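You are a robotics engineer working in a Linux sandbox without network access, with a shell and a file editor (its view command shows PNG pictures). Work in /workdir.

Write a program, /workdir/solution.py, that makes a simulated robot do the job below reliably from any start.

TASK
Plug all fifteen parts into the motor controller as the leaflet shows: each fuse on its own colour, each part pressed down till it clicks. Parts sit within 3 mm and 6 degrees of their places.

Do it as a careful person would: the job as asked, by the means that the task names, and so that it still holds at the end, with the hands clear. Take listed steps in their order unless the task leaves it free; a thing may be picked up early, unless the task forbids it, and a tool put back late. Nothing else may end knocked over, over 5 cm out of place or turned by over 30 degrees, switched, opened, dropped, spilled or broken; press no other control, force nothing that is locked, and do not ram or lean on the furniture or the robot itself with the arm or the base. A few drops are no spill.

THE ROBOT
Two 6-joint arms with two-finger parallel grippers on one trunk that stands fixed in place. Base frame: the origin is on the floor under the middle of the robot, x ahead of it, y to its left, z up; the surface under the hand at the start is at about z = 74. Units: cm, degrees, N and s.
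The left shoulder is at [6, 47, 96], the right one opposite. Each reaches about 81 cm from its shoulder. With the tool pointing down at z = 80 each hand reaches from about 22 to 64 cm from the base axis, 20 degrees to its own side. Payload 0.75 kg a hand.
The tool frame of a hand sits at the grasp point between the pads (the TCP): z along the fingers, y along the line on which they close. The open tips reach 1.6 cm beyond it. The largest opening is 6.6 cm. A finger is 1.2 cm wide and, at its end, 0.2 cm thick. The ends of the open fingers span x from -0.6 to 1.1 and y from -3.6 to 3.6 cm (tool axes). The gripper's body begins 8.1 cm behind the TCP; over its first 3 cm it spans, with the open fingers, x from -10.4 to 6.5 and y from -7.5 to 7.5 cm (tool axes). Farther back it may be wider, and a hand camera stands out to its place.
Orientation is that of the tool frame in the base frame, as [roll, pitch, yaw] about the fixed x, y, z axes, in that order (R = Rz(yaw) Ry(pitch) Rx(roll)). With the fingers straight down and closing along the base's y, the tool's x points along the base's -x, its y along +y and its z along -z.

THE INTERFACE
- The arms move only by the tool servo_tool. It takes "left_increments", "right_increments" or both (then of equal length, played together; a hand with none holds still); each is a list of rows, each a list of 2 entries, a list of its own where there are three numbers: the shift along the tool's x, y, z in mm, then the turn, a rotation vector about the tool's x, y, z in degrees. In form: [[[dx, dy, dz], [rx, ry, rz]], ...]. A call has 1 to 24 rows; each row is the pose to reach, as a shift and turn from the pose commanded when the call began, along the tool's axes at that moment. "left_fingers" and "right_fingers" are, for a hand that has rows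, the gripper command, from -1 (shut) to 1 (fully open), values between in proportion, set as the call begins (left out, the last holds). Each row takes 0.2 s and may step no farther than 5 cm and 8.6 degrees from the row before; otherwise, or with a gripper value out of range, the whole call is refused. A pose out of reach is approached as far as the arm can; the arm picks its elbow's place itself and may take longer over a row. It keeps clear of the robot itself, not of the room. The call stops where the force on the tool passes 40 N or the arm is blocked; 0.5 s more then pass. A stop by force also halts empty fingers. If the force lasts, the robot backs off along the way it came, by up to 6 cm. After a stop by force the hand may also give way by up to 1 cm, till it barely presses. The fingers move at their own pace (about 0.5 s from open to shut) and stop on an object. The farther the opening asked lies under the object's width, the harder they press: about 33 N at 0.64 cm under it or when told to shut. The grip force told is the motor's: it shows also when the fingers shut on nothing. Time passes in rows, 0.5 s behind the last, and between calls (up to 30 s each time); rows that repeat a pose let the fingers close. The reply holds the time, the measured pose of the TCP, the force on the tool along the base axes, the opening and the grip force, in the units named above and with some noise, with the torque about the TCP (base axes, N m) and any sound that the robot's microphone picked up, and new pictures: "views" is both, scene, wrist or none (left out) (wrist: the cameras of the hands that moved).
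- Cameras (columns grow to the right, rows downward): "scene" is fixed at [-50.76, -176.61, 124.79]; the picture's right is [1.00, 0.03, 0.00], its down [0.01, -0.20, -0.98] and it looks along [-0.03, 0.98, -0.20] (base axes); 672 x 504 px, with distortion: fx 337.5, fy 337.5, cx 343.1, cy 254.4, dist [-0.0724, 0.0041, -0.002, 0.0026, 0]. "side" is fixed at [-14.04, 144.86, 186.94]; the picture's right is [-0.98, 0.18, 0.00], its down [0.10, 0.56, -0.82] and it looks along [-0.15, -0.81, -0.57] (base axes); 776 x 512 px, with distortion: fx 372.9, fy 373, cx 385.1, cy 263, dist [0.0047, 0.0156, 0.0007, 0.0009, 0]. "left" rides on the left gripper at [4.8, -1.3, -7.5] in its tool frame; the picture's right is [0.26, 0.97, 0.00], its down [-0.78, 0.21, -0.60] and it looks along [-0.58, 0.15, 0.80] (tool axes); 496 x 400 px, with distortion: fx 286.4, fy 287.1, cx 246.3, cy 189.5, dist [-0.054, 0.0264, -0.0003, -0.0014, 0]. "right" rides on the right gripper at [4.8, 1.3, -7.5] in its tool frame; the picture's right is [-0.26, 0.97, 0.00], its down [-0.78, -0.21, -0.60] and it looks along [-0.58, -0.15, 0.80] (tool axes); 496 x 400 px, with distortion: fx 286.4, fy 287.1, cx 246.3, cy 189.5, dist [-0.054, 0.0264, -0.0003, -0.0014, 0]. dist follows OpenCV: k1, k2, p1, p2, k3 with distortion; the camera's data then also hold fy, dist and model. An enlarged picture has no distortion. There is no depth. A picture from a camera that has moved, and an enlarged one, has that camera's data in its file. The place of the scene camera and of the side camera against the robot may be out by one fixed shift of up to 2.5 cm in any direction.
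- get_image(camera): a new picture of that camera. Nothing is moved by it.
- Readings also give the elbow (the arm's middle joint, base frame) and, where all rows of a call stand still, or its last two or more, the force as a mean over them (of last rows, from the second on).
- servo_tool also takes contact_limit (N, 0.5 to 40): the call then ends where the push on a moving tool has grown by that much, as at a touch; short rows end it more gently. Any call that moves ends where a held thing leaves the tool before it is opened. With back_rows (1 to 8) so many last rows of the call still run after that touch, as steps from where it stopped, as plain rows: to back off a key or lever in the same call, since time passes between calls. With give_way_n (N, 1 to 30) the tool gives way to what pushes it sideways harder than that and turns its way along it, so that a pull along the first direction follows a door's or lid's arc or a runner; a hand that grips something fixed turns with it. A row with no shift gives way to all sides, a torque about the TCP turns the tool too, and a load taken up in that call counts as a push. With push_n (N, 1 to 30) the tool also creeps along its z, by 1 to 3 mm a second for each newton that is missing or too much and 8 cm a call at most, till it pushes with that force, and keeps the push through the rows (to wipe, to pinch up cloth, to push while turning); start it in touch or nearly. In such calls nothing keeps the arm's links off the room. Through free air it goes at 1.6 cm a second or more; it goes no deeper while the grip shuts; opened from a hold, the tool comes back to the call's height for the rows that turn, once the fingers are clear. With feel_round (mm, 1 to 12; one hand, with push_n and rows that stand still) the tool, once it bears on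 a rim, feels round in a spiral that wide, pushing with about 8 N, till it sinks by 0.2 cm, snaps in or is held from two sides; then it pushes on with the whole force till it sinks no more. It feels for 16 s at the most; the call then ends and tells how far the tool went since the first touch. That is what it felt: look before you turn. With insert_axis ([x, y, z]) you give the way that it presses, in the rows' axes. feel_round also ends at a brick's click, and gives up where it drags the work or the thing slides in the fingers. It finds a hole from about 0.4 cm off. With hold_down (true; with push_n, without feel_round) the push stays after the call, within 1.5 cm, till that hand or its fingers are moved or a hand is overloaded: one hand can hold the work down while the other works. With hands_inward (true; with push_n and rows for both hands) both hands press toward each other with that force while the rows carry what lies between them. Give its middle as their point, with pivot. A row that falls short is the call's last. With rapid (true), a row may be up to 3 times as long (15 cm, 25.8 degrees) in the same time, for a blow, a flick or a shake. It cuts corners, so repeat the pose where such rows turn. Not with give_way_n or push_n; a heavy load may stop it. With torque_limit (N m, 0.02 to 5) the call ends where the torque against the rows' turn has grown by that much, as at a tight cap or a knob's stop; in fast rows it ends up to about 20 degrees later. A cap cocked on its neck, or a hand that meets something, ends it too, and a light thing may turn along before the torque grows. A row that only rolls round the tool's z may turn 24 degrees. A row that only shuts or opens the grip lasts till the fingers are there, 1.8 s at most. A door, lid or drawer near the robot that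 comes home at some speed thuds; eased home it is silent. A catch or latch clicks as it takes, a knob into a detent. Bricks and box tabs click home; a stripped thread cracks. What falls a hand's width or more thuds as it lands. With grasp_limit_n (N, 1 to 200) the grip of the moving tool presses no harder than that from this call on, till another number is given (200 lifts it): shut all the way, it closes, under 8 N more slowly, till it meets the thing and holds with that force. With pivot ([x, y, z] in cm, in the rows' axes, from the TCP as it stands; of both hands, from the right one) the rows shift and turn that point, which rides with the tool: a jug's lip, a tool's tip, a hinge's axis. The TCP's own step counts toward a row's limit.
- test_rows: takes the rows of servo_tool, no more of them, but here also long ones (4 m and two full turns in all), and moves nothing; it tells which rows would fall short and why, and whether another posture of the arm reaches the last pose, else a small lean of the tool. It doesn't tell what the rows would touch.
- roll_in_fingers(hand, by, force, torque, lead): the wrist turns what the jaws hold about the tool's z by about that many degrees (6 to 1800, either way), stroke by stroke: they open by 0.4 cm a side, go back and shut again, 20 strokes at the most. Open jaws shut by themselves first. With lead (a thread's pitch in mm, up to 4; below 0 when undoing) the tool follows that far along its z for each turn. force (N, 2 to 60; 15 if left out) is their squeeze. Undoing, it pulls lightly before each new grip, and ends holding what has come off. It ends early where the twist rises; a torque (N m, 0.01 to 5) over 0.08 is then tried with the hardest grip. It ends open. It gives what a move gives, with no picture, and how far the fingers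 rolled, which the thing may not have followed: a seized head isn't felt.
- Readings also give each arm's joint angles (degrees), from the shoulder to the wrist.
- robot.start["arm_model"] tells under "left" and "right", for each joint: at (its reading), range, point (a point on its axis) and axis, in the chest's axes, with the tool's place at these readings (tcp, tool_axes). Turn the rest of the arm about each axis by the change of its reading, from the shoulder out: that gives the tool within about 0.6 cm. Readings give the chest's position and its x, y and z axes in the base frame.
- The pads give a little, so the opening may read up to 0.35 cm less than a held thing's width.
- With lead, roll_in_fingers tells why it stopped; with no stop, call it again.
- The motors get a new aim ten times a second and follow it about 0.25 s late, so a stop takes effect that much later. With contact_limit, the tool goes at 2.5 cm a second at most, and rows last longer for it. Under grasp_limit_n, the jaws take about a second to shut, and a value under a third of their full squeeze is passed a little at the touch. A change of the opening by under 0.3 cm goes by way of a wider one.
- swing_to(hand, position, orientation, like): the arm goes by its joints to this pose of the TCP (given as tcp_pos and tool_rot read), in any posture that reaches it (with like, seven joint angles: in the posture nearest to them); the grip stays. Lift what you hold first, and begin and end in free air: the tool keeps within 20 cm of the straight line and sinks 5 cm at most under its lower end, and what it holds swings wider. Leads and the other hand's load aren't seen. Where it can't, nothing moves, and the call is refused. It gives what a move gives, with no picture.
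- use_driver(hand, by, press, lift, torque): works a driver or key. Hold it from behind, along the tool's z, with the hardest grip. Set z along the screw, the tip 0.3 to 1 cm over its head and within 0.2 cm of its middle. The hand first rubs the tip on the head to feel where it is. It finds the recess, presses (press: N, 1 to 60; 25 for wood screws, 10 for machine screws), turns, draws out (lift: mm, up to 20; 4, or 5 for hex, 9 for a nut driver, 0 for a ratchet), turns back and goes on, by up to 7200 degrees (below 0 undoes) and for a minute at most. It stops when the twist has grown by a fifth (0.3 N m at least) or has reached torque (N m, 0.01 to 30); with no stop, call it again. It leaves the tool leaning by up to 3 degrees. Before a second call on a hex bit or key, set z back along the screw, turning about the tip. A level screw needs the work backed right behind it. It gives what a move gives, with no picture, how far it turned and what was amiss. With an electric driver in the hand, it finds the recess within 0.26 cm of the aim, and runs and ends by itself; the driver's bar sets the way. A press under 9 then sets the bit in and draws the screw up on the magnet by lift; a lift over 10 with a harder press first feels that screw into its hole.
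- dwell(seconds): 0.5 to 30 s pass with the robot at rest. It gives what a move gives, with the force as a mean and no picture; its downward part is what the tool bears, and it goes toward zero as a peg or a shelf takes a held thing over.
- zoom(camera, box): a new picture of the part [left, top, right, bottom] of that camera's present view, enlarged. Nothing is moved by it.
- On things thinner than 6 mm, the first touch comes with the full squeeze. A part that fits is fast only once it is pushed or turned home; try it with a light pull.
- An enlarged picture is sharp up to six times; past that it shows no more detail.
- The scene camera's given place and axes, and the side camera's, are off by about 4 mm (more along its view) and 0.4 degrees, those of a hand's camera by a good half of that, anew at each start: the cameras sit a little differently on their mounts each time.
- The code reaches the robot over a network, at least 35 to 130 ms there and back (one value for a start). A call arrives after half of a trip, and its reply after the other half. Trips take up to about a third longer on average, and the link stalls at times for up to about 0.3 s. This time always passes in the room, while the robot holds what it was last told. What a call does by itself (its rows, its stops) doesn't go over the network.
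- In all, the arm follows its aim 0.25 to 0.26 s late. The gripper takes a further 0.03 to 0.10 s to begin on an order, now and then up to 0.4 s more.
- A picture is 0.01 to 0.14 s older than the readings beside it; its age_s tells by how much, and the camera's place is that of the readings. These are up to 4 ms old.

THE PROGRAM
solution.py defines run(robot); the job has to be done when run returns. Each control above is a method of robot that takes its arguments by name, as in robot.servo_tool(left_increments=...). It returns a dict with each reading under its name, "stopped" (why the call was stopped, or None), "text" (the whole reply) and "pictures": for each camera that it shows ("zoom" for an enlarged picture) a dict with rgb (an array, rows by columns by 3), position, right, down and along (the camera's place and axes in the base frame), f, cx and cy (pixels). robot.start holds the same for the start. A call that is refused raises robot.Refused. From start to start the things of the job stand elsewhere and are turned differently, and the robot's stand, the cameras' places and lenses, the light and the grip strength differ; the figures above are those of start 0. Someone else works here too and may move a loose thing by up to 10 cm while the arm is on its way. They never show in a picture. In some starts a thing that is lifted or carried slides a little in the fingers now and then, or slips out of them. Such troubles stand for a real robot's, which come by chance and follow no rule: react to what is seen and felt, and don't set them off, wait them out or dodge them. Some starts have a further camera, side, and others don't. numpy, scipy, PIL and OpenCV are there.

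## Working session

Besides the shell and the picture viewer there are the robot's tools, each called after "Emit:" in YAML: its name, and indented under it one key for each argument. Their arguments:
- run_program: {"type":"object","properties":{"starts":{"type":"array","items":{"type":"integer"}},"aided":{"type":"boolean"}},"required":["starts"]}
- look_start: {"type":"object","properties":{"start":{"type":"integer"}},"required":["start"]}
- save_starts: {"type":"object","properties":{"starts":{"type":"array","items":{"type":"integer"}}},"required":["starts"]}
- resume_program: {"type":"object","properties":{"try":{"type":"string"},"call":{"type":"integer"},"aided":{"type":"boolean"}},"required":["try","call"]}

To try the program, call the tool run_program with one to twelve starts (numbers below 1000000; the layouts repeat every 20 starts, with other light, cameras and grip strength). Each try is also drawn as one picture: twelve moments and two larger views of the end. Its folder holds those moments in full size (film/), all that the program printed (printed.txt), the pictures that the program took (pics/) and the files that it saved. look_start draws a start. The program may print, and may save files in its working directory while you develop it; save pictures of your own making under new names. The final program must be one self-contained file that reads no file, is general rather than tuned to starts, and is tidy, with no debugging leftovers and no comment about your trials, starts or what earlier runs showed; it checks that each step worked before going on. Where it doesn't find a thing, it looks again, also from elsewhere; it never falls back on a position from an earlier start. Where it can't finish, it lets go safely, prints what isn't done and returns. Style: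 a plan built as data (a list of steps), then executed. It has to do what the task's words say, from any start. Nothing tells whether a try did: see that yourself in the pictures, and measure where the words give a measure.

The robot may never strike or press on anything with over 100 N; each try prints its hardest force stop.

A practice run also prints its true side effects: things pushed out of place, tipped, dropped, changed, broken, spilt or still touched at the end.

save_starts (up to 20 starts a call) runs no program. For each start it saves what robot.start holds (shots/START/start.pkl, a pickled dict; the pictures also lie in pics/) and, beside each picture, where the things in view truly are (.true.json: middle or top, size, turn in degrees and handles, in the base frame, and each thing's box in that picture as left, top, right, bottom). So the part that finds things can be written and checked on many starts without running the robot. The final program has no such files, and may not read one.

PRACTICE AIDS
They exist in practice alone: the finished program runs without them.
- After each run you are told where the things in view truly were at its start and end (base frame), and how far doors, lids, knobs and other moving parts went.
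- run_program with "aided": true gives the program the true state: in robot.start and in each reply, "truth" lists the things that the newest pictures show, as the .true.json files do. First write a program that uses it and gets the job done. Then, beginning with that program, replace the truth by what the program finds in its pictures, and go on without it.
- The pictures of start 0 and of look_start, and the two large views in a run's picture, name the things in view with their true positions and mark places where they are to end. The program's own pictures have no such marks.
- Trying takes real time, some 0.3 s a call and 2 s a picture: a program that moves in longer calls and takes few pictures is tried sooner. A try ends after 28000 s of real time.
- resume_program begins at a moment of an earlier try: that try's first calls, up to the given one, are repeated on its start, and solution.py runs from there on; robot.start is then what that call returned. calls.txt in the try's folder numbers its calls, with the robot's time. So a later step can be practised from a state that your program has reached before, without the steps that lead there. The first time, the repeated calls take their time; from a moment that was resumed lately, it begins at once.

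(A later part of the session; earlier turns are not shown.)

```bash
cd /workdir && ls && ls src dev && wc -l src/* dev/* && cat src/a_geometry.py src/b_kit.py
```

```text
dev
pics
runs
shots
solution.py
src
start0
dev:
armk.py
ba1.pkl
base0.py
cams.pkl
e0.py
e1.py
e2.py
fing.py
geo.py
harness.py
kin.py
lib.py
mk.sh
mont.py
pm.py
x1.py

src:
a_geometry.py
b_kit.py
c_vision.py
d_hand.py
e_world.py
  127 src/a_geometry.py
  119 src/b_kit.py
  217 src/c_vision.py
  210 src/d_hand.py
   92 src/e_world.py
   25 dev/armk.py
  148 dev/ba1.pkl
   40 dev/base0.py
   17 dev/cams.pkl
    7 dev/e0.py
   16 dev/e1.py
   20 dev/e2.py
   62 dev/fing.py
   42 dev/geo.py
   27 dev/harness.py
   19 dev/kin.py
   22 dev/lib.py
    2 dev/mk.sh
   17 dev/mont.py
  113 dev/pm.py
  106 dev/x1.py
 1448 total
from copy import copy
from dataclasses import dataclass, field

import cv2
import numpy as np
from scipy.optimize import least_squares
from scipy.spatial.transform import Rotation

# ---------------------------------------------------------------------------
# Poses (4 x 4 matrices, cm)
# ---------------------------------------------------------------------------

DEG = np.pi / 180
UP = np.array([0.0, 0.0, 1.0])


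def pose(rotation=None, position=(0, 0, 0)):
    result = np.eye(4)
    if rotation is not None:
        result[:3, :3] = rotation
    result[:3, 3] = position
    return result


def shift(x=0.0, y=0.0, z=0.0):
    return pose(None, (x, y, z))


def turn_matrix(vector):
    return cv2.Rodrigues(np.asarray(vector, float))[0]


def turn_vector(matrix):
    return Rotation.from_matrix(matrix[:3, :3]).as_rotvec()


def turn(axis, degrees):
    return pose(turn_matrix(np.eye(3)["xyz".index(axis)] * degrees * DEG))


def inverse(frame):
    return pose(frame[:3, :3].T, -frame[:3, :3].T @ frame[:3, 3])


def apply(frame, points):
    return np.asarray(points) @ frame[:3, :3].T + frame[:3, 3]


def from_twist(twist):
    """The pose of a shift (first three numbers) and a rotation vector (last three)."""
    return pose(turn_matrix(twist[3:]), twist[:3])


def to_twist(frame):
    return np.r_[frame[:3, 3], turn_vector(frame)]


def difference(goal, now):
    """Shift and rotation vector that lead from one pose to another, in the outer axes."""
    return np.r_[goal[:3, 3] - now[:3, 3], turn_vector(goal @ inverse(now))]


def moved(frame, twist):
    """A pose shifted, and turned about its own origin, in the outer axes."""
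    return pose(turn_matrix(twist[3:]) @ frame[:3, :3], frame[:3, 3] + twist[:3])


def spread(cm, degrees):
    """The covariance of a twist with these standard deviations."""
    return np.diag(np.r_[np.broadcast_to(cm, 3), np.broadcast_to(degrees, 3) * DEG] ** 2)


def length(vectors):
    return np.linalg.norm(vectors, axis=-1)


def heading(frame):
    return np.arctan2(frame[1, 0] - frame[0, 1], frame[0, 0] + frame[1, 1]) / DEG


# ---------------------------------------------------------------------------
# Shapes: lists of flat, convex, coloured faces
# ---------------------------------------------------------------------------

def rectangle(x, y, size_x, size_y):
    return np.array([[1, 1], [-1, 1], [-1, -1], [1, -1]]) * [size_x / 2, size_y / 2] + [x, y]


def circle(x, y, diameter, corners=24):
    angles = np.arange(corners) * 2 * np.pi / corners
    return np.c_[np.cos(angles), np.sin(angles)] * diameter / 2 + [x, y]


def level(outline, z):
    return np.c_[outline, np.full(len(outline), z)]


def patch(outline, z, colour, layer=1):
    """A mark that lies on a level face."""
    return [(level(outline, z + 0.002 * layer), colour)]


def solid(foot, top, side_colour, top_colour=None):
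    sides = [(np.array([foot[i - 1], foot[i], top[i], top[i - 1]]), side_colour) for i in range(len(foot))]
    return sides + [(top, top_colour or side_colour), (foot[::-1], side_colour)]


def prism(outline, low, high, side_colour, top_colour=None):
    return solid(level(outline, low), level(outline, high), side_colour, top_colour)


class Shape:
    """Faces as arrays. A face whose colour is None only hides what lies behind it."""

    def __init__(self, faces):
        corners = [corners for corners, _ in faces]
        sizes = [len(c) for c in corners]
        self.colours = np.array([colour or (np.nan,) * 3 for _, colour in faces], float)
        self.points = np.vstack(corners)
        self.first = np.r_[0, np.cumsum(sizes)]
        self.face_of = np.repeat(np.arange(len(faces)), sizes)
        self.next = np.concatenate([np.roll(np.arange(n), -1) + at for n, at in zip(sizes, self.first)])
        a, b, c = (self.points[self.first[:-1] + i] for i in range(3))
        normals = np.cross(b - a, c - b)
        self.normals = normals / length(normals)[:, None]




# ---------------------------------------------------------------------------
# What the kit and the fingers look like. Colours are (side, top).
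# The board's frame: origin in the middle of its face, x toward the motor sockets, z up.
# A part's frame: origin at its foot, axes as the board's once it is plugged in.
# ---------------------------------------------------------------------------

BOARD_GREEN = (54, 94, 56)
MAT_BLUE = (124, 144, 152)
PAD_PINK = (110, 70, 68), (212, 141, 136)
BLACK = (17, 16, 14), (43, 39, 34)
SLOT = (10, 9, 8)
SOCKET_RED = (70, 12, 8), (184, 42, 33)
SOCKET_GREEN = (36, 77, 30), (100, 176, 84)
PLUG_GREEN = (50, 84, 38), (84, 134, 68)
ORANGE = (160, 84, 30), (214, 119, 28)
PURPLE = (48, 22, 50), (76, 35, 90)
NAVY = (18, 28, 55), (34, 60, 112)
DARK_RED = (80, 24, 22), (140, 31, 25)
METAL = (105, 90, 88), (146, 132, 118)
WHITE = (140, 125, 108), (195, 183, 166)
FUSE_COLOURS = {"red": ((112, 20, 17), (168, 39, 31)), "blue": ((40, 52, 88), (40, 82, 137)),
                "yellow": ((126, 88, 20), (190, 148, 26))}
FINGER = (22, 20, 18)

BOARD_SIZE = 17.0, 24.4
PAD_SIZE = 21.0, 14.8
MAT_Z, PAD_Z, SOCKET_Z = -1.36, -0.36, 0.9
PIN_LENGTH = 0.8


def block(x, y, size_x, size_y, low, high, colours):
    return prism(rectangle(x, y, size_x, size_y), low, high, *colours)


def slotted(x, y, size_x, size_y, colours=BLACK, slot=SLOT, wall=0.21):
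    return (block(x, y, size_x, size_y, 0, SOCKET_Z, colours)
            + patch(rectangle(x, y, size_x - 2 * wall, size_y - 2 * wall), SOCKET_Z, slot))


@dataclass(eq=False)
class Kind:
    """A kind of part. Its grip is the block (size x, size y, low, high) that the fingers may hold."""
    name: str
    faces: list
    socket: list
    grip: tuple
    pins: float = PIN_LENGTH

    def __post_init__(self):
        self.shape = Shape(self.faces)
        self.height = self.shape.points[:, 2].max()


def fuse(colour):
    colours = FUSE_COLOURS[colour]
    socket = patch(rectangle(0, 0, 2.24, 1.82), 0, colours[1]) + block(0, 0, 1.83, 0.55, 0, SOCKET_Z, BLACK)
    for x in (-0.46, 0.46):
        socket += patch(rectangle(x, 0, 0.54, 0.16), SOCKET_Z, SLOT)
    return Kind(colour + " fuse", block(0, 0, 1.85, 0.46, 0.8, 1.97, colours), socket, (1.85, 0.46, 0.8, 2.0))


PLUG = Kind("terminal plug", block(0, 0, 1.19, 2.07, 0.8, 2.4, PLUG_GREEN),
            slotted(0, 0, 1.1, 2.07, SOCKET_GREEN, (24, 56, 20), 0.23), (1.19, 2.07, 0.8, 2.4))
RELAY = Kind("relay", block(0, 0, 2.0, 2.68, 0.8, 1.28, BLACK) + block(0, 0, 2.0, 2.63, 1.28, 4.16, ORANGE),
             slotted(0, 0.65, 1.87, 0.61) + slotted(0, -0.65, 1.87, 0.61), (2.0, 2.63, 1.7, 4.16))
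DRIVER = Kind("driver", block(0, 0, 1.45, 1.9, 0.8, 1.0, (None,)) + block(0, 0, 1.53, 2.1, 1.0, 1.18, PURPLE)
              + patch(rectangle(0.66, 0, 0.2, 2.08), 1.18, SOCKET_RED[1]) + block(0, 0, 1.06, 1.2, 1.18, 2.24, METAL),
              slotted(0.635, 0, 0.62, 2.33, SOCKET_RED, SOCKET_RED[0]) + slotted(-0.635, 0, 0.62, 1.82),
              (1.53, 2.1, 0.8, 2.2))
PROCESSOR = Kind("processor", block(0, 0, 2.05, 3.9, 0.8, 1.04, (None,)) + block(0, 0, 2.18, 4.74, 1.04, 1.22, NAVY)
                 + block(0, -0.7, 1.57, 2.56, 1.22, 1.78, METAL) + block(0, 2.09, 0.81, 0.8, 1.22, 1.49, METAL)
                 + patch(rectangle(0, 1.13, 0.53, 0.53), 1.27, BLACK[1]),
                 slotted(0.9, 0, 0.62, 4.37) + slotted(-0.9, 0, 0.62, 3.35), (2.18, 4.8, 0.8, 1.8))
DISPLAY = Kind("display", block(0, 0, 2.3, 2.5, 0.8, 1.04, (None,)) + block(0, 0, 2.56, 4.59, 1.04, 1.22, DARK_RED)
               + block(0.33, 0, 1.92, 4.2, 1.22, 1.97, WHITE) + patch(rectangle(0.33, 0, 1.68, 3.98), 1.97, BLACK[1]),
               slotted(1.03, 0, 0.62, 2.84) + slotted(-1.03, 0, 0.62, 1.82), (2.56, 4.59, 0.8, 2.0))
KNOB = Kind("knob", prism(circle(0, 0, 1.96, 16), 0, 1.62, *BLACK) + patch(circle(0, 0, 1.52, 16), 1.62, WHITE[1]),
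            block(0, 0, 1.36, 1.36, 0, SOCKET_Z, (None, METAL[1]))
            + prism(circle(0, 0, 0.6, 12), SOCKET_Z, 1.9, *WHITE), (1.96, 1.96, 0.0, 1.6), pins=0)
FUSES = {colour: fuse(colour) for colour in FUSE_COLOURS}

# The leaflet, in its order: the socket's name, what goes there, and its place on the board.
LEAFLET = [
    ("MOTOR 1", PLUG, 5.8, 9.2), ("MOTOR 2", PLUG, 5.8, 5.0), ("MOTOR 3", PLUG, 5.8, 0.8),
    ("RELAY 1", RELAY, 5.8, -4.4), ("RELAY 2", RELAY, 5.8, -9.6),
    ("DRIVER 1", DRIVER, 0.4, 9.2), ("DRIVER 2", DRIVER, 0.4, 5.0), ("DRIVER 3", DRIVER, 0.4, 0.8),
    ("10 A", FUSES["red"], 0.6, -3.6), ("15 A", FUSES["blue"], 0.6, -7.0), ("20 A", FUSES["yellow"], 0.6, -10.4),
    ("PROCESSOR", PROCESSOR, -4.8, 8.2), ("DISPLAY", DISPLAY, -4.8, 0.8),
    ("SPEED", KNOB, -4.8, -5.0), ("TORQUE", KNOB, -4.8, -9.8),
]

BOARD = Shape(block(0, 0, *BOARD_SIZE, -0.16, 0, ((24, 52, 22), BOARD_GREEN))
              + block(0, 0, 17.6, 25.0, MAT_Z, -0.6, (None,))
              + [(corners + [x, y, 0], colour) for _, kind, x, y in LEAFLET for corners, colour in kind.socket])
MAT = Shape(patch(rectangle(0, 0, 200, 200), MAT_Z, MAT_BLUE, 0))
PAD = Shape(block(0, 0, *PAD_SIZE, MAT_Z, PAD_Z, PAD_PINK))
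BACKDROP = Shape(patch(rectangle(0, 0, 400, 400)[::-1], 60, (150, 150, 150)))


def fingertips(opening):
    """The wedge-shaped ends of both fingers, in the tool frame."""
    faces = []
    for side in (1, -1):
        root, tip = (level(rectangle(x, side * (opening / 2 + y), size_x, size_y), z)
                     for x, y, size_x, size_y, z in ((-0.02, 1.57, 4.32, 2.05, -4.4), (0.39, 0.04, 1.0, 0.12, 1.6)))
        faces += solid(root, tip, FINGER)
    return Shape(faces)


def knuckles(opening):
    """The rest of the fingers, as far as the hand's camera sees it."""
    outline = np.array([(-1.6, -4.3), (1.7, -3.5), (2.5, -4.0), (2.9, -4.8), (2.6, -5.7), (1.2, -7.2), (-1.7, -9)])
    faces = []
    for side in (1, -1):
        low, high = sorted(side * (opening / 2 + y) for y in (0.4, 2.6))
        faces += solid(np.insert(outline, 1, low, 1), np.insert(outline, 1, high, 1), None)
    return Shape(faces)
```

```bash
cd /workdir && cat src/c_vision.py src/d_hand.py
```

```text
# ---------------------------------------------------------------------------
# Vision: draw the model as a camera would see it, and fit its edges to the picture
# ---------------------------------------------------------------------------

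NEAR = 0.8


class View:
    """An undistorted picture and the pose of its camera."""

    def __init__(self, picture, camera):
        self.rgb = picture["rgb"].astype(np.float32)
        self.smooth = cv2.GaussianBlur(self.rgb, (0, 0), 0.8)
        self.height, self.width = self.rgb.shape[:2]
        self.f = picture["f"]
        self.centre = np.array([picture["cx"], picture["cy"]])
        self.camera = camera

    def pixels(self, local):
        return local[..., :2] / local[..., 2:] * self.f + self.centre

    def project(self, points):
        return self.pixels(apply(inverse(self.camera), points))

    def on_level(self, pixels, z):
        """Where the rays through these pixels meet the level plane at z."""
        flat = (np.asarray(pixels, float) - self.centre) / self.f
        rays = np.concatenate([flat, np.ones_like(flat[..., :1])], -1) @ self.camera[:3, :3].T
        return self.camera[:3, 3] + rays * (z - self.camera[2, 3]) / np.minimum(rays[..., 2:], -1e-6)

    def inside(self, pixels, margin=0):
        return np.all((pixels >= margin) & (pixels <= [self.width - 1 - margin, self.height - 1 - margin]), -1)


def clipped(corners):
    """The part of a polygon that lies in front of the camera."""
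    result = []
    for a, b in zip(corners, np.roll(corners, -1, 0)):
        if a[2] >= NEAR:
            result.append(a)
        if (a[2] >= NEAR) != (b[2] >= NEAR):
            result.append(a + (b - a) * (NEAR - a[2]) / (b[2] - a[2]))
    return np.array(result)


class Drawing:
    """Which face of which item shows at each pixel of a view. An item is (shape, pose)."""

    def __init__(self, view, items):
        self.view, self.items = view, items
        self.face = np.full((view.height, view.width), -1, np.int32)
        self.nearness = np.zeros(self.face.shape, np.float32)
        self.offsets = np.r_[0, np.cumsum([len(shape.colours) for shape, _ in items])]
        self.colours = np.vstack([shape.colours for shape, _ in items] + [[np.nan] * 3])
        self.planes = np.zeros((len(self.colours), 3))
        self.columns = ((np.arange(view.width) - view.centre[0]) / view.f).astype(np.float32)
        self.rows = ((np.arange(view.height) - view.centre[1]) / view.f).astype(np.float32)[:, None]
        for (shape, frame), offset in zip(items, self.offsets):
            self._draw(shape, inverse(view.camera) @ frame, offset)
        self.colours = np.minimum(self.colours * self._gain(), 255)

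    def _draw(self, shape, local, offset):
        view, first = self.view, shape.first
        points = apply(local, shape.points)
        normals = shape.normals @ local[:3, :3].T
        distance = np.sum(normals * points[first[:-1]], 1)
        pixels = view.pixels(np.c_[points[:, :2], np.maximum(points[:, 2], 1e-3)])
        cut = np.minimum.reduceat(points[:, 2], first[:-1]) < NEAR
        ahead = np.maximum.reduceat(points[:, 2], first[:-1]) > NEAR
        within = np.all((np.maximum.reduceat(pixels, first[:-1]) >= 0)
                        & (np.minimum.reduceat(pixels, first[:-1]) < [view.width, view.height]), 1)
        for face in np.flatnonzero((distance < -1e-3) & ahead & (within | cut)):
            span = slice(first[face], first[face + 1])
            outline = view.pixels(clipped(points[span])) if cut[face] else pixels[span]
            left, top = np.maximum(np.floor(outline.min(0)), 0).astype(int)
            right, bottom = np.minimum(np.ceil(outline.max(0)) + 1, [view.width, view.height]).astype(int)
            if left >= right or top >= bottom:
                continue
            mask = np.zeros((bottom - top, right - left), np.uint8)
            cv2.fillPoly(mask, [np.round((outline - [left, top]) * 16).astype(np.int32)], 1, shift=4)
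            plane = self.planes[offset + face] = normals[face] / distance[face]
            a, b, c = plane.astype(np.float32)
            nearness = a * self.columns[left:right] + (b * self.rows[top:bottom] + c)
            nearness = np.minimum(nearness, np.float32(1 / max(points[span, 2].min(), NEAR)))
            shows = (nearness > self.nearness[top:bottom, left:right]) & mask.view(bool)
            np.copyto(self.nearness[top:bottom, left:right], nearness, where=shows)
            np.copyto(self.face[top:bottom, left:right], offset + face, where=shows)

    def _gain(self):
        """The picture's brightness and colour cast against the model's colours."""
        drawn = self.colours[self.face[::6, ::6]].reshape(-1, 3)
        usable = drawn.sum(1) > 150
        if usable.sum() < 20:
            return np.ones(3)
        return np.median(self.view.smooth[::6, ::6].reshape(-1, 3)[usable] / drawn[usable], 0)

    def mask(self, item):
        return (self.face >= self.offsets[item]) & (self.face < self.offsets[item + 1])

    def face_at(self, pixels):
        at = np.round(pixels).astype(int)
        return self.face[at[:, 1], at[:, 0]]

    def edge_points(self, item, spacing):
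        """Points on the item's visible edges: places, normals in the picture, colour steps."""
        view, (shape, frame), offset = self.view, self.items[item], self.offsets[item]
        points = apply(inverse(view.camera) @ frame, shape.points)
        edges = np.flatnonzero(self.planes[offset + shape.face_of].any(1))
        start, end = points[edges], points[shape.next[edges]]
        ahead = np.maximum(start[:, 2], end[:, 2]) > NEAR + 0.1
        edges, start, end = edges[ahead], start[ahead], end[ahead]
        for near, far in ((start, end), (end, start)):
            cut = near[:, 2] < NEAR
            near[cut] += (far[cut] - near[cut]) * (NEAR - near[cut, 2:]) / (far[cut, 2:] - near[cut, 2:])
        along = view.pixels(end) - view.pixels(start)
        counts = (length(along) / spacing).astype(int)
        edge = np.repeat(np.arange(len(edges)), counts)
        share = ((np.arange(len(edge)) - np.repeat(np.cumsum(counts) - counts, counts) + 1) / (counts[edge] + 1))
        share = share * start[edge, 2] / (share * start[edge, 2] + (1 - share) * end[edge, 2])
        local = start[edge] + (end[edge] - start[edge]) * share[:, None]
        keep = view.inside(view.pixels(local), 6)
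        edge, local = edge[keep], local[keep]
        pixels = view.pixels(local)
        normals = along[edge][:, ::-1] * [-1, 1] / length(along[edge])[:, None]
        own = offset + shape.face_of[edges[edge]]
        other = self.face_at(pixels + 1.6 * normals)
        behind = np.sum(self.planes[other] * local, 1)
        steps = self.colours[other] - self.colours[own]
        keep = (self.face_at(pixels - 1.6 * normals) == own) & (behind < 1.0001) & (length(steps) > 12)
        self.source = edges[edge][keep]
        return apply(view.camera, local[keep]), normals[keep], steps[keep]


class Edges:
    """Edge points of the model, each with the likeliest matching edges in the picture."""

    def __init__(self, drawing, movers, reach, spacing):
        view = self.view = drawing.view
        found = [drawing.edge_points(item, spacing) for item in movers]
        self.points, self.normals, steps = (np.vstack(part) for part in zip(*found))
        self.pixels = view.project(self.points)
        self.offsets = self.scores = np.zeros((len(self.points), 1))
        self.weights = np.minimum(length(steps) / 70, 1)
        if len(self.points):
            self._search(steps, reach)

    def _search(self, steps, reach):
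        offsets = np.arange(-reach - 3, reach + 4)
        lines = self.pixels[:, None] + self.normals[:, None] * offsets[:, None]
        sideways = self.normals[:, None, ::-1] * [1, -1]
        profile = np.mean([cv2.remap(self.view.smooth, (lines + side * sideways).astype(np.float32), None,
                                     cv2.INTER_LINEAR, borderMode=cv2.BORDER_REPLICATE)
                           for side in (-1.5, 0, 1.5)], 0)
        size = length(steps)[:, None]
        change = profile[:, 2:] - profile[:, :-2]
        slope = np.einsum("ntc,nc->nt", change, steps / size)
        before, at, after = slope[:, 1:-3], slope[:, 2:-2], slope[:, 3:-1]
        wide = profile[:, 5:-1] - profile[:, 1:-5]
        likeness = np.clip((before + after) / (length(wide) + 1), 0, 1) ** 4
        scores = np.clip((before + after - 4) / (0.5 * size), 0, 1) * likeness * ((at > before) & (at >= after))
        peaks = offsets[3:-3] + 0.5 * (after - before) / np.maximum(2 * at - before - after, 1e-3)
        best = np.argsort(-scores, 1)[:, :4]
        self.scores = np.take_along_axis(scores, best, 1)
        self.offsets = np.where(self.scores > 0, np.take_along_axis(peaks, best, 1), 0)

    def match(self, motion, anchor, blur):
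        """After a motion: each point's miss in pixels, its match, and its slope per twist at the anchor."""
        camera = self.view.camera
        points = apply(motion, self.points)
        local = apply(inverse(camera), points)
        misses = self.offsets - np.sum((self.view.pixels(local) - self.pixels) * self.normals, 1)[:, None]
        chances = self.scores * np.exp(-0.5 * (misses / blur) ** 2)
        total = chances.sum(1)
        inward = -np.sum(self.normals * local[:, :2], 1) / local[:, 2]
        slope = np.c_[self.normals, inward] * self.view.f / local[:, 2:] @ camera[:3, :3].T @ anchor[:3, :3]
        slope = np.c_[slope, np.cross(apply(inverse(anchor), points), slope)]
        return (chances * misses).sum(1) / (total + 1e-9), total / (total + 0.15) * 1.15, slope


@dataclass
class Fit:
    motion: np.ndarray
    score: float
    points: int
    information: np.ndarray


def align(scenes, movers, anchor, freedom, reaches=(10, 4), spacing=5):
    """Find the rigid motion that lays some items' edges on those in the pictures.

    scenes: (view, items) pairs; movers: the items that move; freedom: covariance of the
    motion in the anchor's frame; reaches: how many pixels are searched, pass by pass.
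    """
    prior = np.linalg.inv(freedom)
    twist, score, count, information = np.zeros(6), 0.0, 0, prior
    motion = np.eye(4)
    for reach in reaches:
        undo = inverse(motion)
        sets = [Edges(Drawing(view, [(shape, motion @ frame if i in movers else frame)
                                     for i, (shape, frame) in enumerate(items)]), movers, reach, spacing)
                for view, items in scenes]
        weights = np.concatenate([edges.weights for edges in sets])
        count = len(weights)
        if count < 8:
            return Fit(np.eye(4), 0.0, count, prior)
        for blur in np.r_[np.geomspace(reach * 0.6, 1.0, 4 + reach // 2), 1.0, 1.0]:
            matches = [edges.match(motion @ undo, anchor @ shift(*twist[:3]), blur) for edges in sets]
            misses, match, slope = (np.concatenate(part) for part in zip(*matches))
            weighted = slope.T * (match * weights / blur ** 2)
            information = weighted @ slope + prior
            step = np.linalg.solve(information, weighted @ misses - prior @ twist)
            twist = to_twist(moved(from_twist(twist), step))
            motion = anchor @ from_twist(twist) @ inverse(anchor)
        score = float(np.minimum(match, 1) @ weights / weights.sum())
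    return Fit(motion, score, count, information)




# ---------------------------------------------------------------------------
# The arms
# ---------------------------------------------------------------------------

DOWN = pose(np.diag([-1.0, 1.0, -1.0]))
FULL_OPENING = 6.6
MOST_ROWS = 24
DEAD_BAND = np.array([0.1, 0.75, 0.3, 0.1, 0.15, 0.1]) * DEG


def pointing(yaw, tilt):
    """The tool's attitude, leaning from straight down toward the direction yaw."""
    return turn("z", yaw) @ turn("y", -tilt) @ DOWN


def between(start, end, share):
    return moved(start, difference(end, start) * share)


class Link:
    """The robot and its newest readings."""

    def __init__(self, robot):
        self.robot, self.readings = robot, robot.start

    def call(self, name, **arguments):
        self.readings = getattr(self.robot, name)(**arguments)
        return self.readings


class Chain:
    """The six joints of an arm, as the motors read them."""

    def __init__(self, start, side):
        model = start["arm_model"][side]
        chest = shift(*start["chest position"])
        self.used = [i for i, (low, high) in enumerate(model["range"]) if high > low]
        self.zero, self.range = (np.radians(model[key])[self.used] for key in ("at", "range"))
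        self.points = apply(chest, model["point"])[self.used]
        axes = np.array(model["axis"])[self.used]
        self.axes = axes / length(axes)[:, None]
        self.tool = chest @ pose(Rotation.from_matrix(np.transpose(model["tool_axes"])).as_matrix(), model["tcp"])

    def forward(self, angles):
        """The tool's pose, and its twist for each joint's turn."""
        frame, axes, points = np.eye(4), [], []
        for axis, point, angle in zip(self.axes, self.points, angles - self.zero):
            axes.append(frame[:3, :3] @ axis)
            points.append(apply(frame, point))
            rotation = turn_matrix(axis * angle)
            frame = frame @ pose(rotation, point - rotation @ point)
        frame = frame @ self.tool
        return frame, np.c_[np.cross(axes, frame[:3, 3] - points), axes].T

    def backward(self, goal):
        """The joint angles for a pose, with the elbow up; None if it is out of reach."""
        x, y = goal[:2, 3] - self.points[0, :2]
        bearing = np.arctan2(y, x)
        angles = np.array([-bearing, 0.6, 1.3, 0, 1.0, heading(goal @ DOWN) * DEG - bearing])
        for _ in range(30):
            frame, slopes = self.forward(angles)
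            miss = difference(goal, frame)
            if length(miss) < 1e-4:
                return (angles + np.pi) % (2 * np.pi) - np.pi
            step = np.linalg.lstsq(slopes, miss, rcond=None)[0]
            angles = angles + step / max(1, np.abs(step).max() / 0.4)
        return None


class Calibration:
    """A Kalman filter for where the tool truly is, in the board's frame, at given joint angles.

    Its state: the joints' offsets and gains, the place of the arm's foot, and a rest that holds locally.
    """

    MIDDLE = np.array([0, 0.8, 1.1, 0, 0.7, 0])
    REST = spread(0.12, 0.3)

    def __init__(self, chain, board):
        self.chain, self.base = chain, inverse(board)
        self.state = np.zeros(24)
        self.covariance = np.diag(np.r_[(np.array([1, 1.5, 2, 3.5, 3.5, 3.5]) * DEG) ** 2, np.full(6, 0.012 ** 2),
                                        np.diag(spread((4, 4, 1), (0.4, 0.4, 6))), np.diag(self.REST)])
        self.last_seen = np.zeros(6)

    def tool(self, angles, state=None):
        offsets, gains, foot, rest = np.reshape(self.state if state is None else state, (4, 6))
        frame, _ = self.chain.forward(angles + offsets + gains * (angles - self.MIDDLE))
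        return from_twist(foot) @ self.base @ frame @ from_twist(rest)

    def angles(self, goal):
        """The readings at which the tool is at a goal; None if it is out of reach."""
        offsets, gains, foot, rest = np.reshape(self.state, (4, 6))
        angles = self.chain.backward(inverse(from_twist(foot) @ self.base) @ goal @ inverse(from_twist(rest)))
        return None if angles is None else (angles - offsets + gains * self.MIDDLE) / (1 + gains)

    def _slopes(self, angles):
        undo = inverse(self.tool(angles))
        return np.array([to_twist(undo @ self.tool(angles, self.state + step)) for step in np.eye(24) * 1e-4]).T / 1e-4

    def predict(self, angles):
        """Let the local rest fade with the way gone. Gives the covariance of the tool's pose, in its axes."""
        keep = 0.9 * np.exp(-length(angles - self.last_seen) / 0.5)
        fading = np.r_[np.ones(18), np.full(6, keep)]
        self.state, self.last_seen = self.state * fading, angles
        self.covariance = self.covariance * np.outer(fading, fading)
        self.covariance[18:, 18:] += (1 - keep ** 2) * self.REST
        slopes = self._slopes(angles)
        return slopes @ self.covariance @ slopes.T

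    def update(self, angles, seen, covariance):
        slopes = self._slopes(angles)
        expected = slopes @ self.covariance @ slopes.T
        gain = self.covariance @ slopes.T @ np.linalg.inv(expected)
        for _ in range(3):
            self.state = self.state + gain @ to_twist(inverse(self.tool(angles)) @ seen)
        self.covariance = self.covariance - gain @ (expected - covariance) @ gain.T


class Hand:
    """An arm with its gripper and camera. Its poses are in the board's frame."""

    def __init__(self, link, side):
        self.link, self.side = link, side
        self.sign = 1 if side == "left" else -1
        self.chain = Chain(link.robot.start, side)
        self.calibration = Calibration(self.chain, np.eye(4))
        self.lens = link.robot.start["pictures"][side]
        axes = Rotation.from_matrix(np.transpose([self.lens[key] for key in ("right", "down", "along")]))
        self.mount = inverse(self.read_pose()) @ pose(axes.as_matrix(), self.lens["position"])
        self.slack = np.zeros(6)

    def reading(self, name):
        return self.link.readings[f"{self.side}_{name}"]

    def read_pose(self):
        attitude = Rotation.from_euler("xyz", self.reading("tool_rot"), degrees=True)
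        return pose(attitude.as_matrix(), self.reading("tcp_pos"))

    def angles(self):
        """The joint angles, refined by the tool's pose, which reads finer."""
        angles = np.radians(self.reading("joint angles"))[self.chain.used]
        frame, slopes = self.chain.forward(angles)
        return angles + np.linalg.pinv(slopes[:3]) @ difference(self.read_pose(), frame)[:3]

    def tool(self):
        return self.calibration.tool(self.angles())

    def fingers(self, tool):
        opening = self.reading("opening")
        return [(fingertips(opening), tool), (knuckles(opening), tool)]

    def picture(self, at=None, zoom=1.0):
        """A view of the hand's camera, enlarged round a point."""
        camera = self.tool() @ self.mount
        size = np.array(self.lens["rgb"].shape[1::-1])
        half = size / zoom / 2
        middle = half if at is None else np.clip(View(self.lens, camera).project(at), half, size - half)
        box = [int(round(edge)) for edge in np.r_[middle - half, middle + half]]
        return View(self.link.robot.zoom(camera=self.side, box=box)["pictures"]["zoom"], camera)

    def send(self, poses, opening=None, **options):
        """Play poses, given as the motors read them, as the rows of one call."""
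        undo = inverse(self.read_pose())
        twists = [to_twist(undo @ frame) for frame in poses]
        options[self.side + "_increments"] = [[list(map(float, twist[:3] * 10)), list(map(float, twist[3:] / DEG))]
                                              for twist in twists]
        if opening is not None:
            options[self.side + "_fingers"] = float(np.clip(2 * opening / FULL_OPENING - 1, -1, 1))
        return self.link.call("servo_tool", **options)

    def stay(self, rows=1, **options):
        return self.send([self.read_pose()] * rows, **options)

    def move(self, *goals, speed=15.0, **options):
        """Go through poses on straight lines (cm/s), taking up the joints' dead bands on the way."""
        for _ in range(4):
            start = angles = self.angles()
            rows, here, slack = [], self.read_pose(), self.slack
            for goal in goals:
                ahead = self.calibration.angles(goal)
                if ahead is None:
                    raise Trouble(f"the {self.side} hand cannot reach there")
                share = np.clip((ahead - angles) / (0.25 * DEG), -1, 1)
                slack = slack + share * DEAD_BAND - np.abs(share) * slack
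                first, last = (self.chain.forward(end + slack - self.slack)[0] for end in (angles, ahead))
                way = difference(last, first)
                count = int(max(length(way[:3]) / (0.2 * speed), length(way[3:]) / (6 * DEG))) + 1
                rows += [between(first, last, (i + 1) / count) for i in range(count)]
                angles = ahead
            reply = self.send(rows[:MOST_ROWS], **options)
            self.slack = np.clip(slack + angles - self.angles(), -DEAD_BAND, DEAD_BAND)
            if len(rows) <= MOST_ROWS or reply["stopped"]:
                break
        return reply

    def settle(self, goal, within=0.15, tries=4, speed=6.0):
        """Correct until the tool is at the goal."""
        for _ in range(tries):
            miss = difference(goal, self.tool())
            if length(miss[:3]) < within and length(miss[3:]) < 1.5 * DEG:
                return True
            self.move(goal, speed=speed)
        return length(difference(goal, self.tool())[:3]) < 2 * within


class Trouble(Exception):
    """A step did not work."""
```

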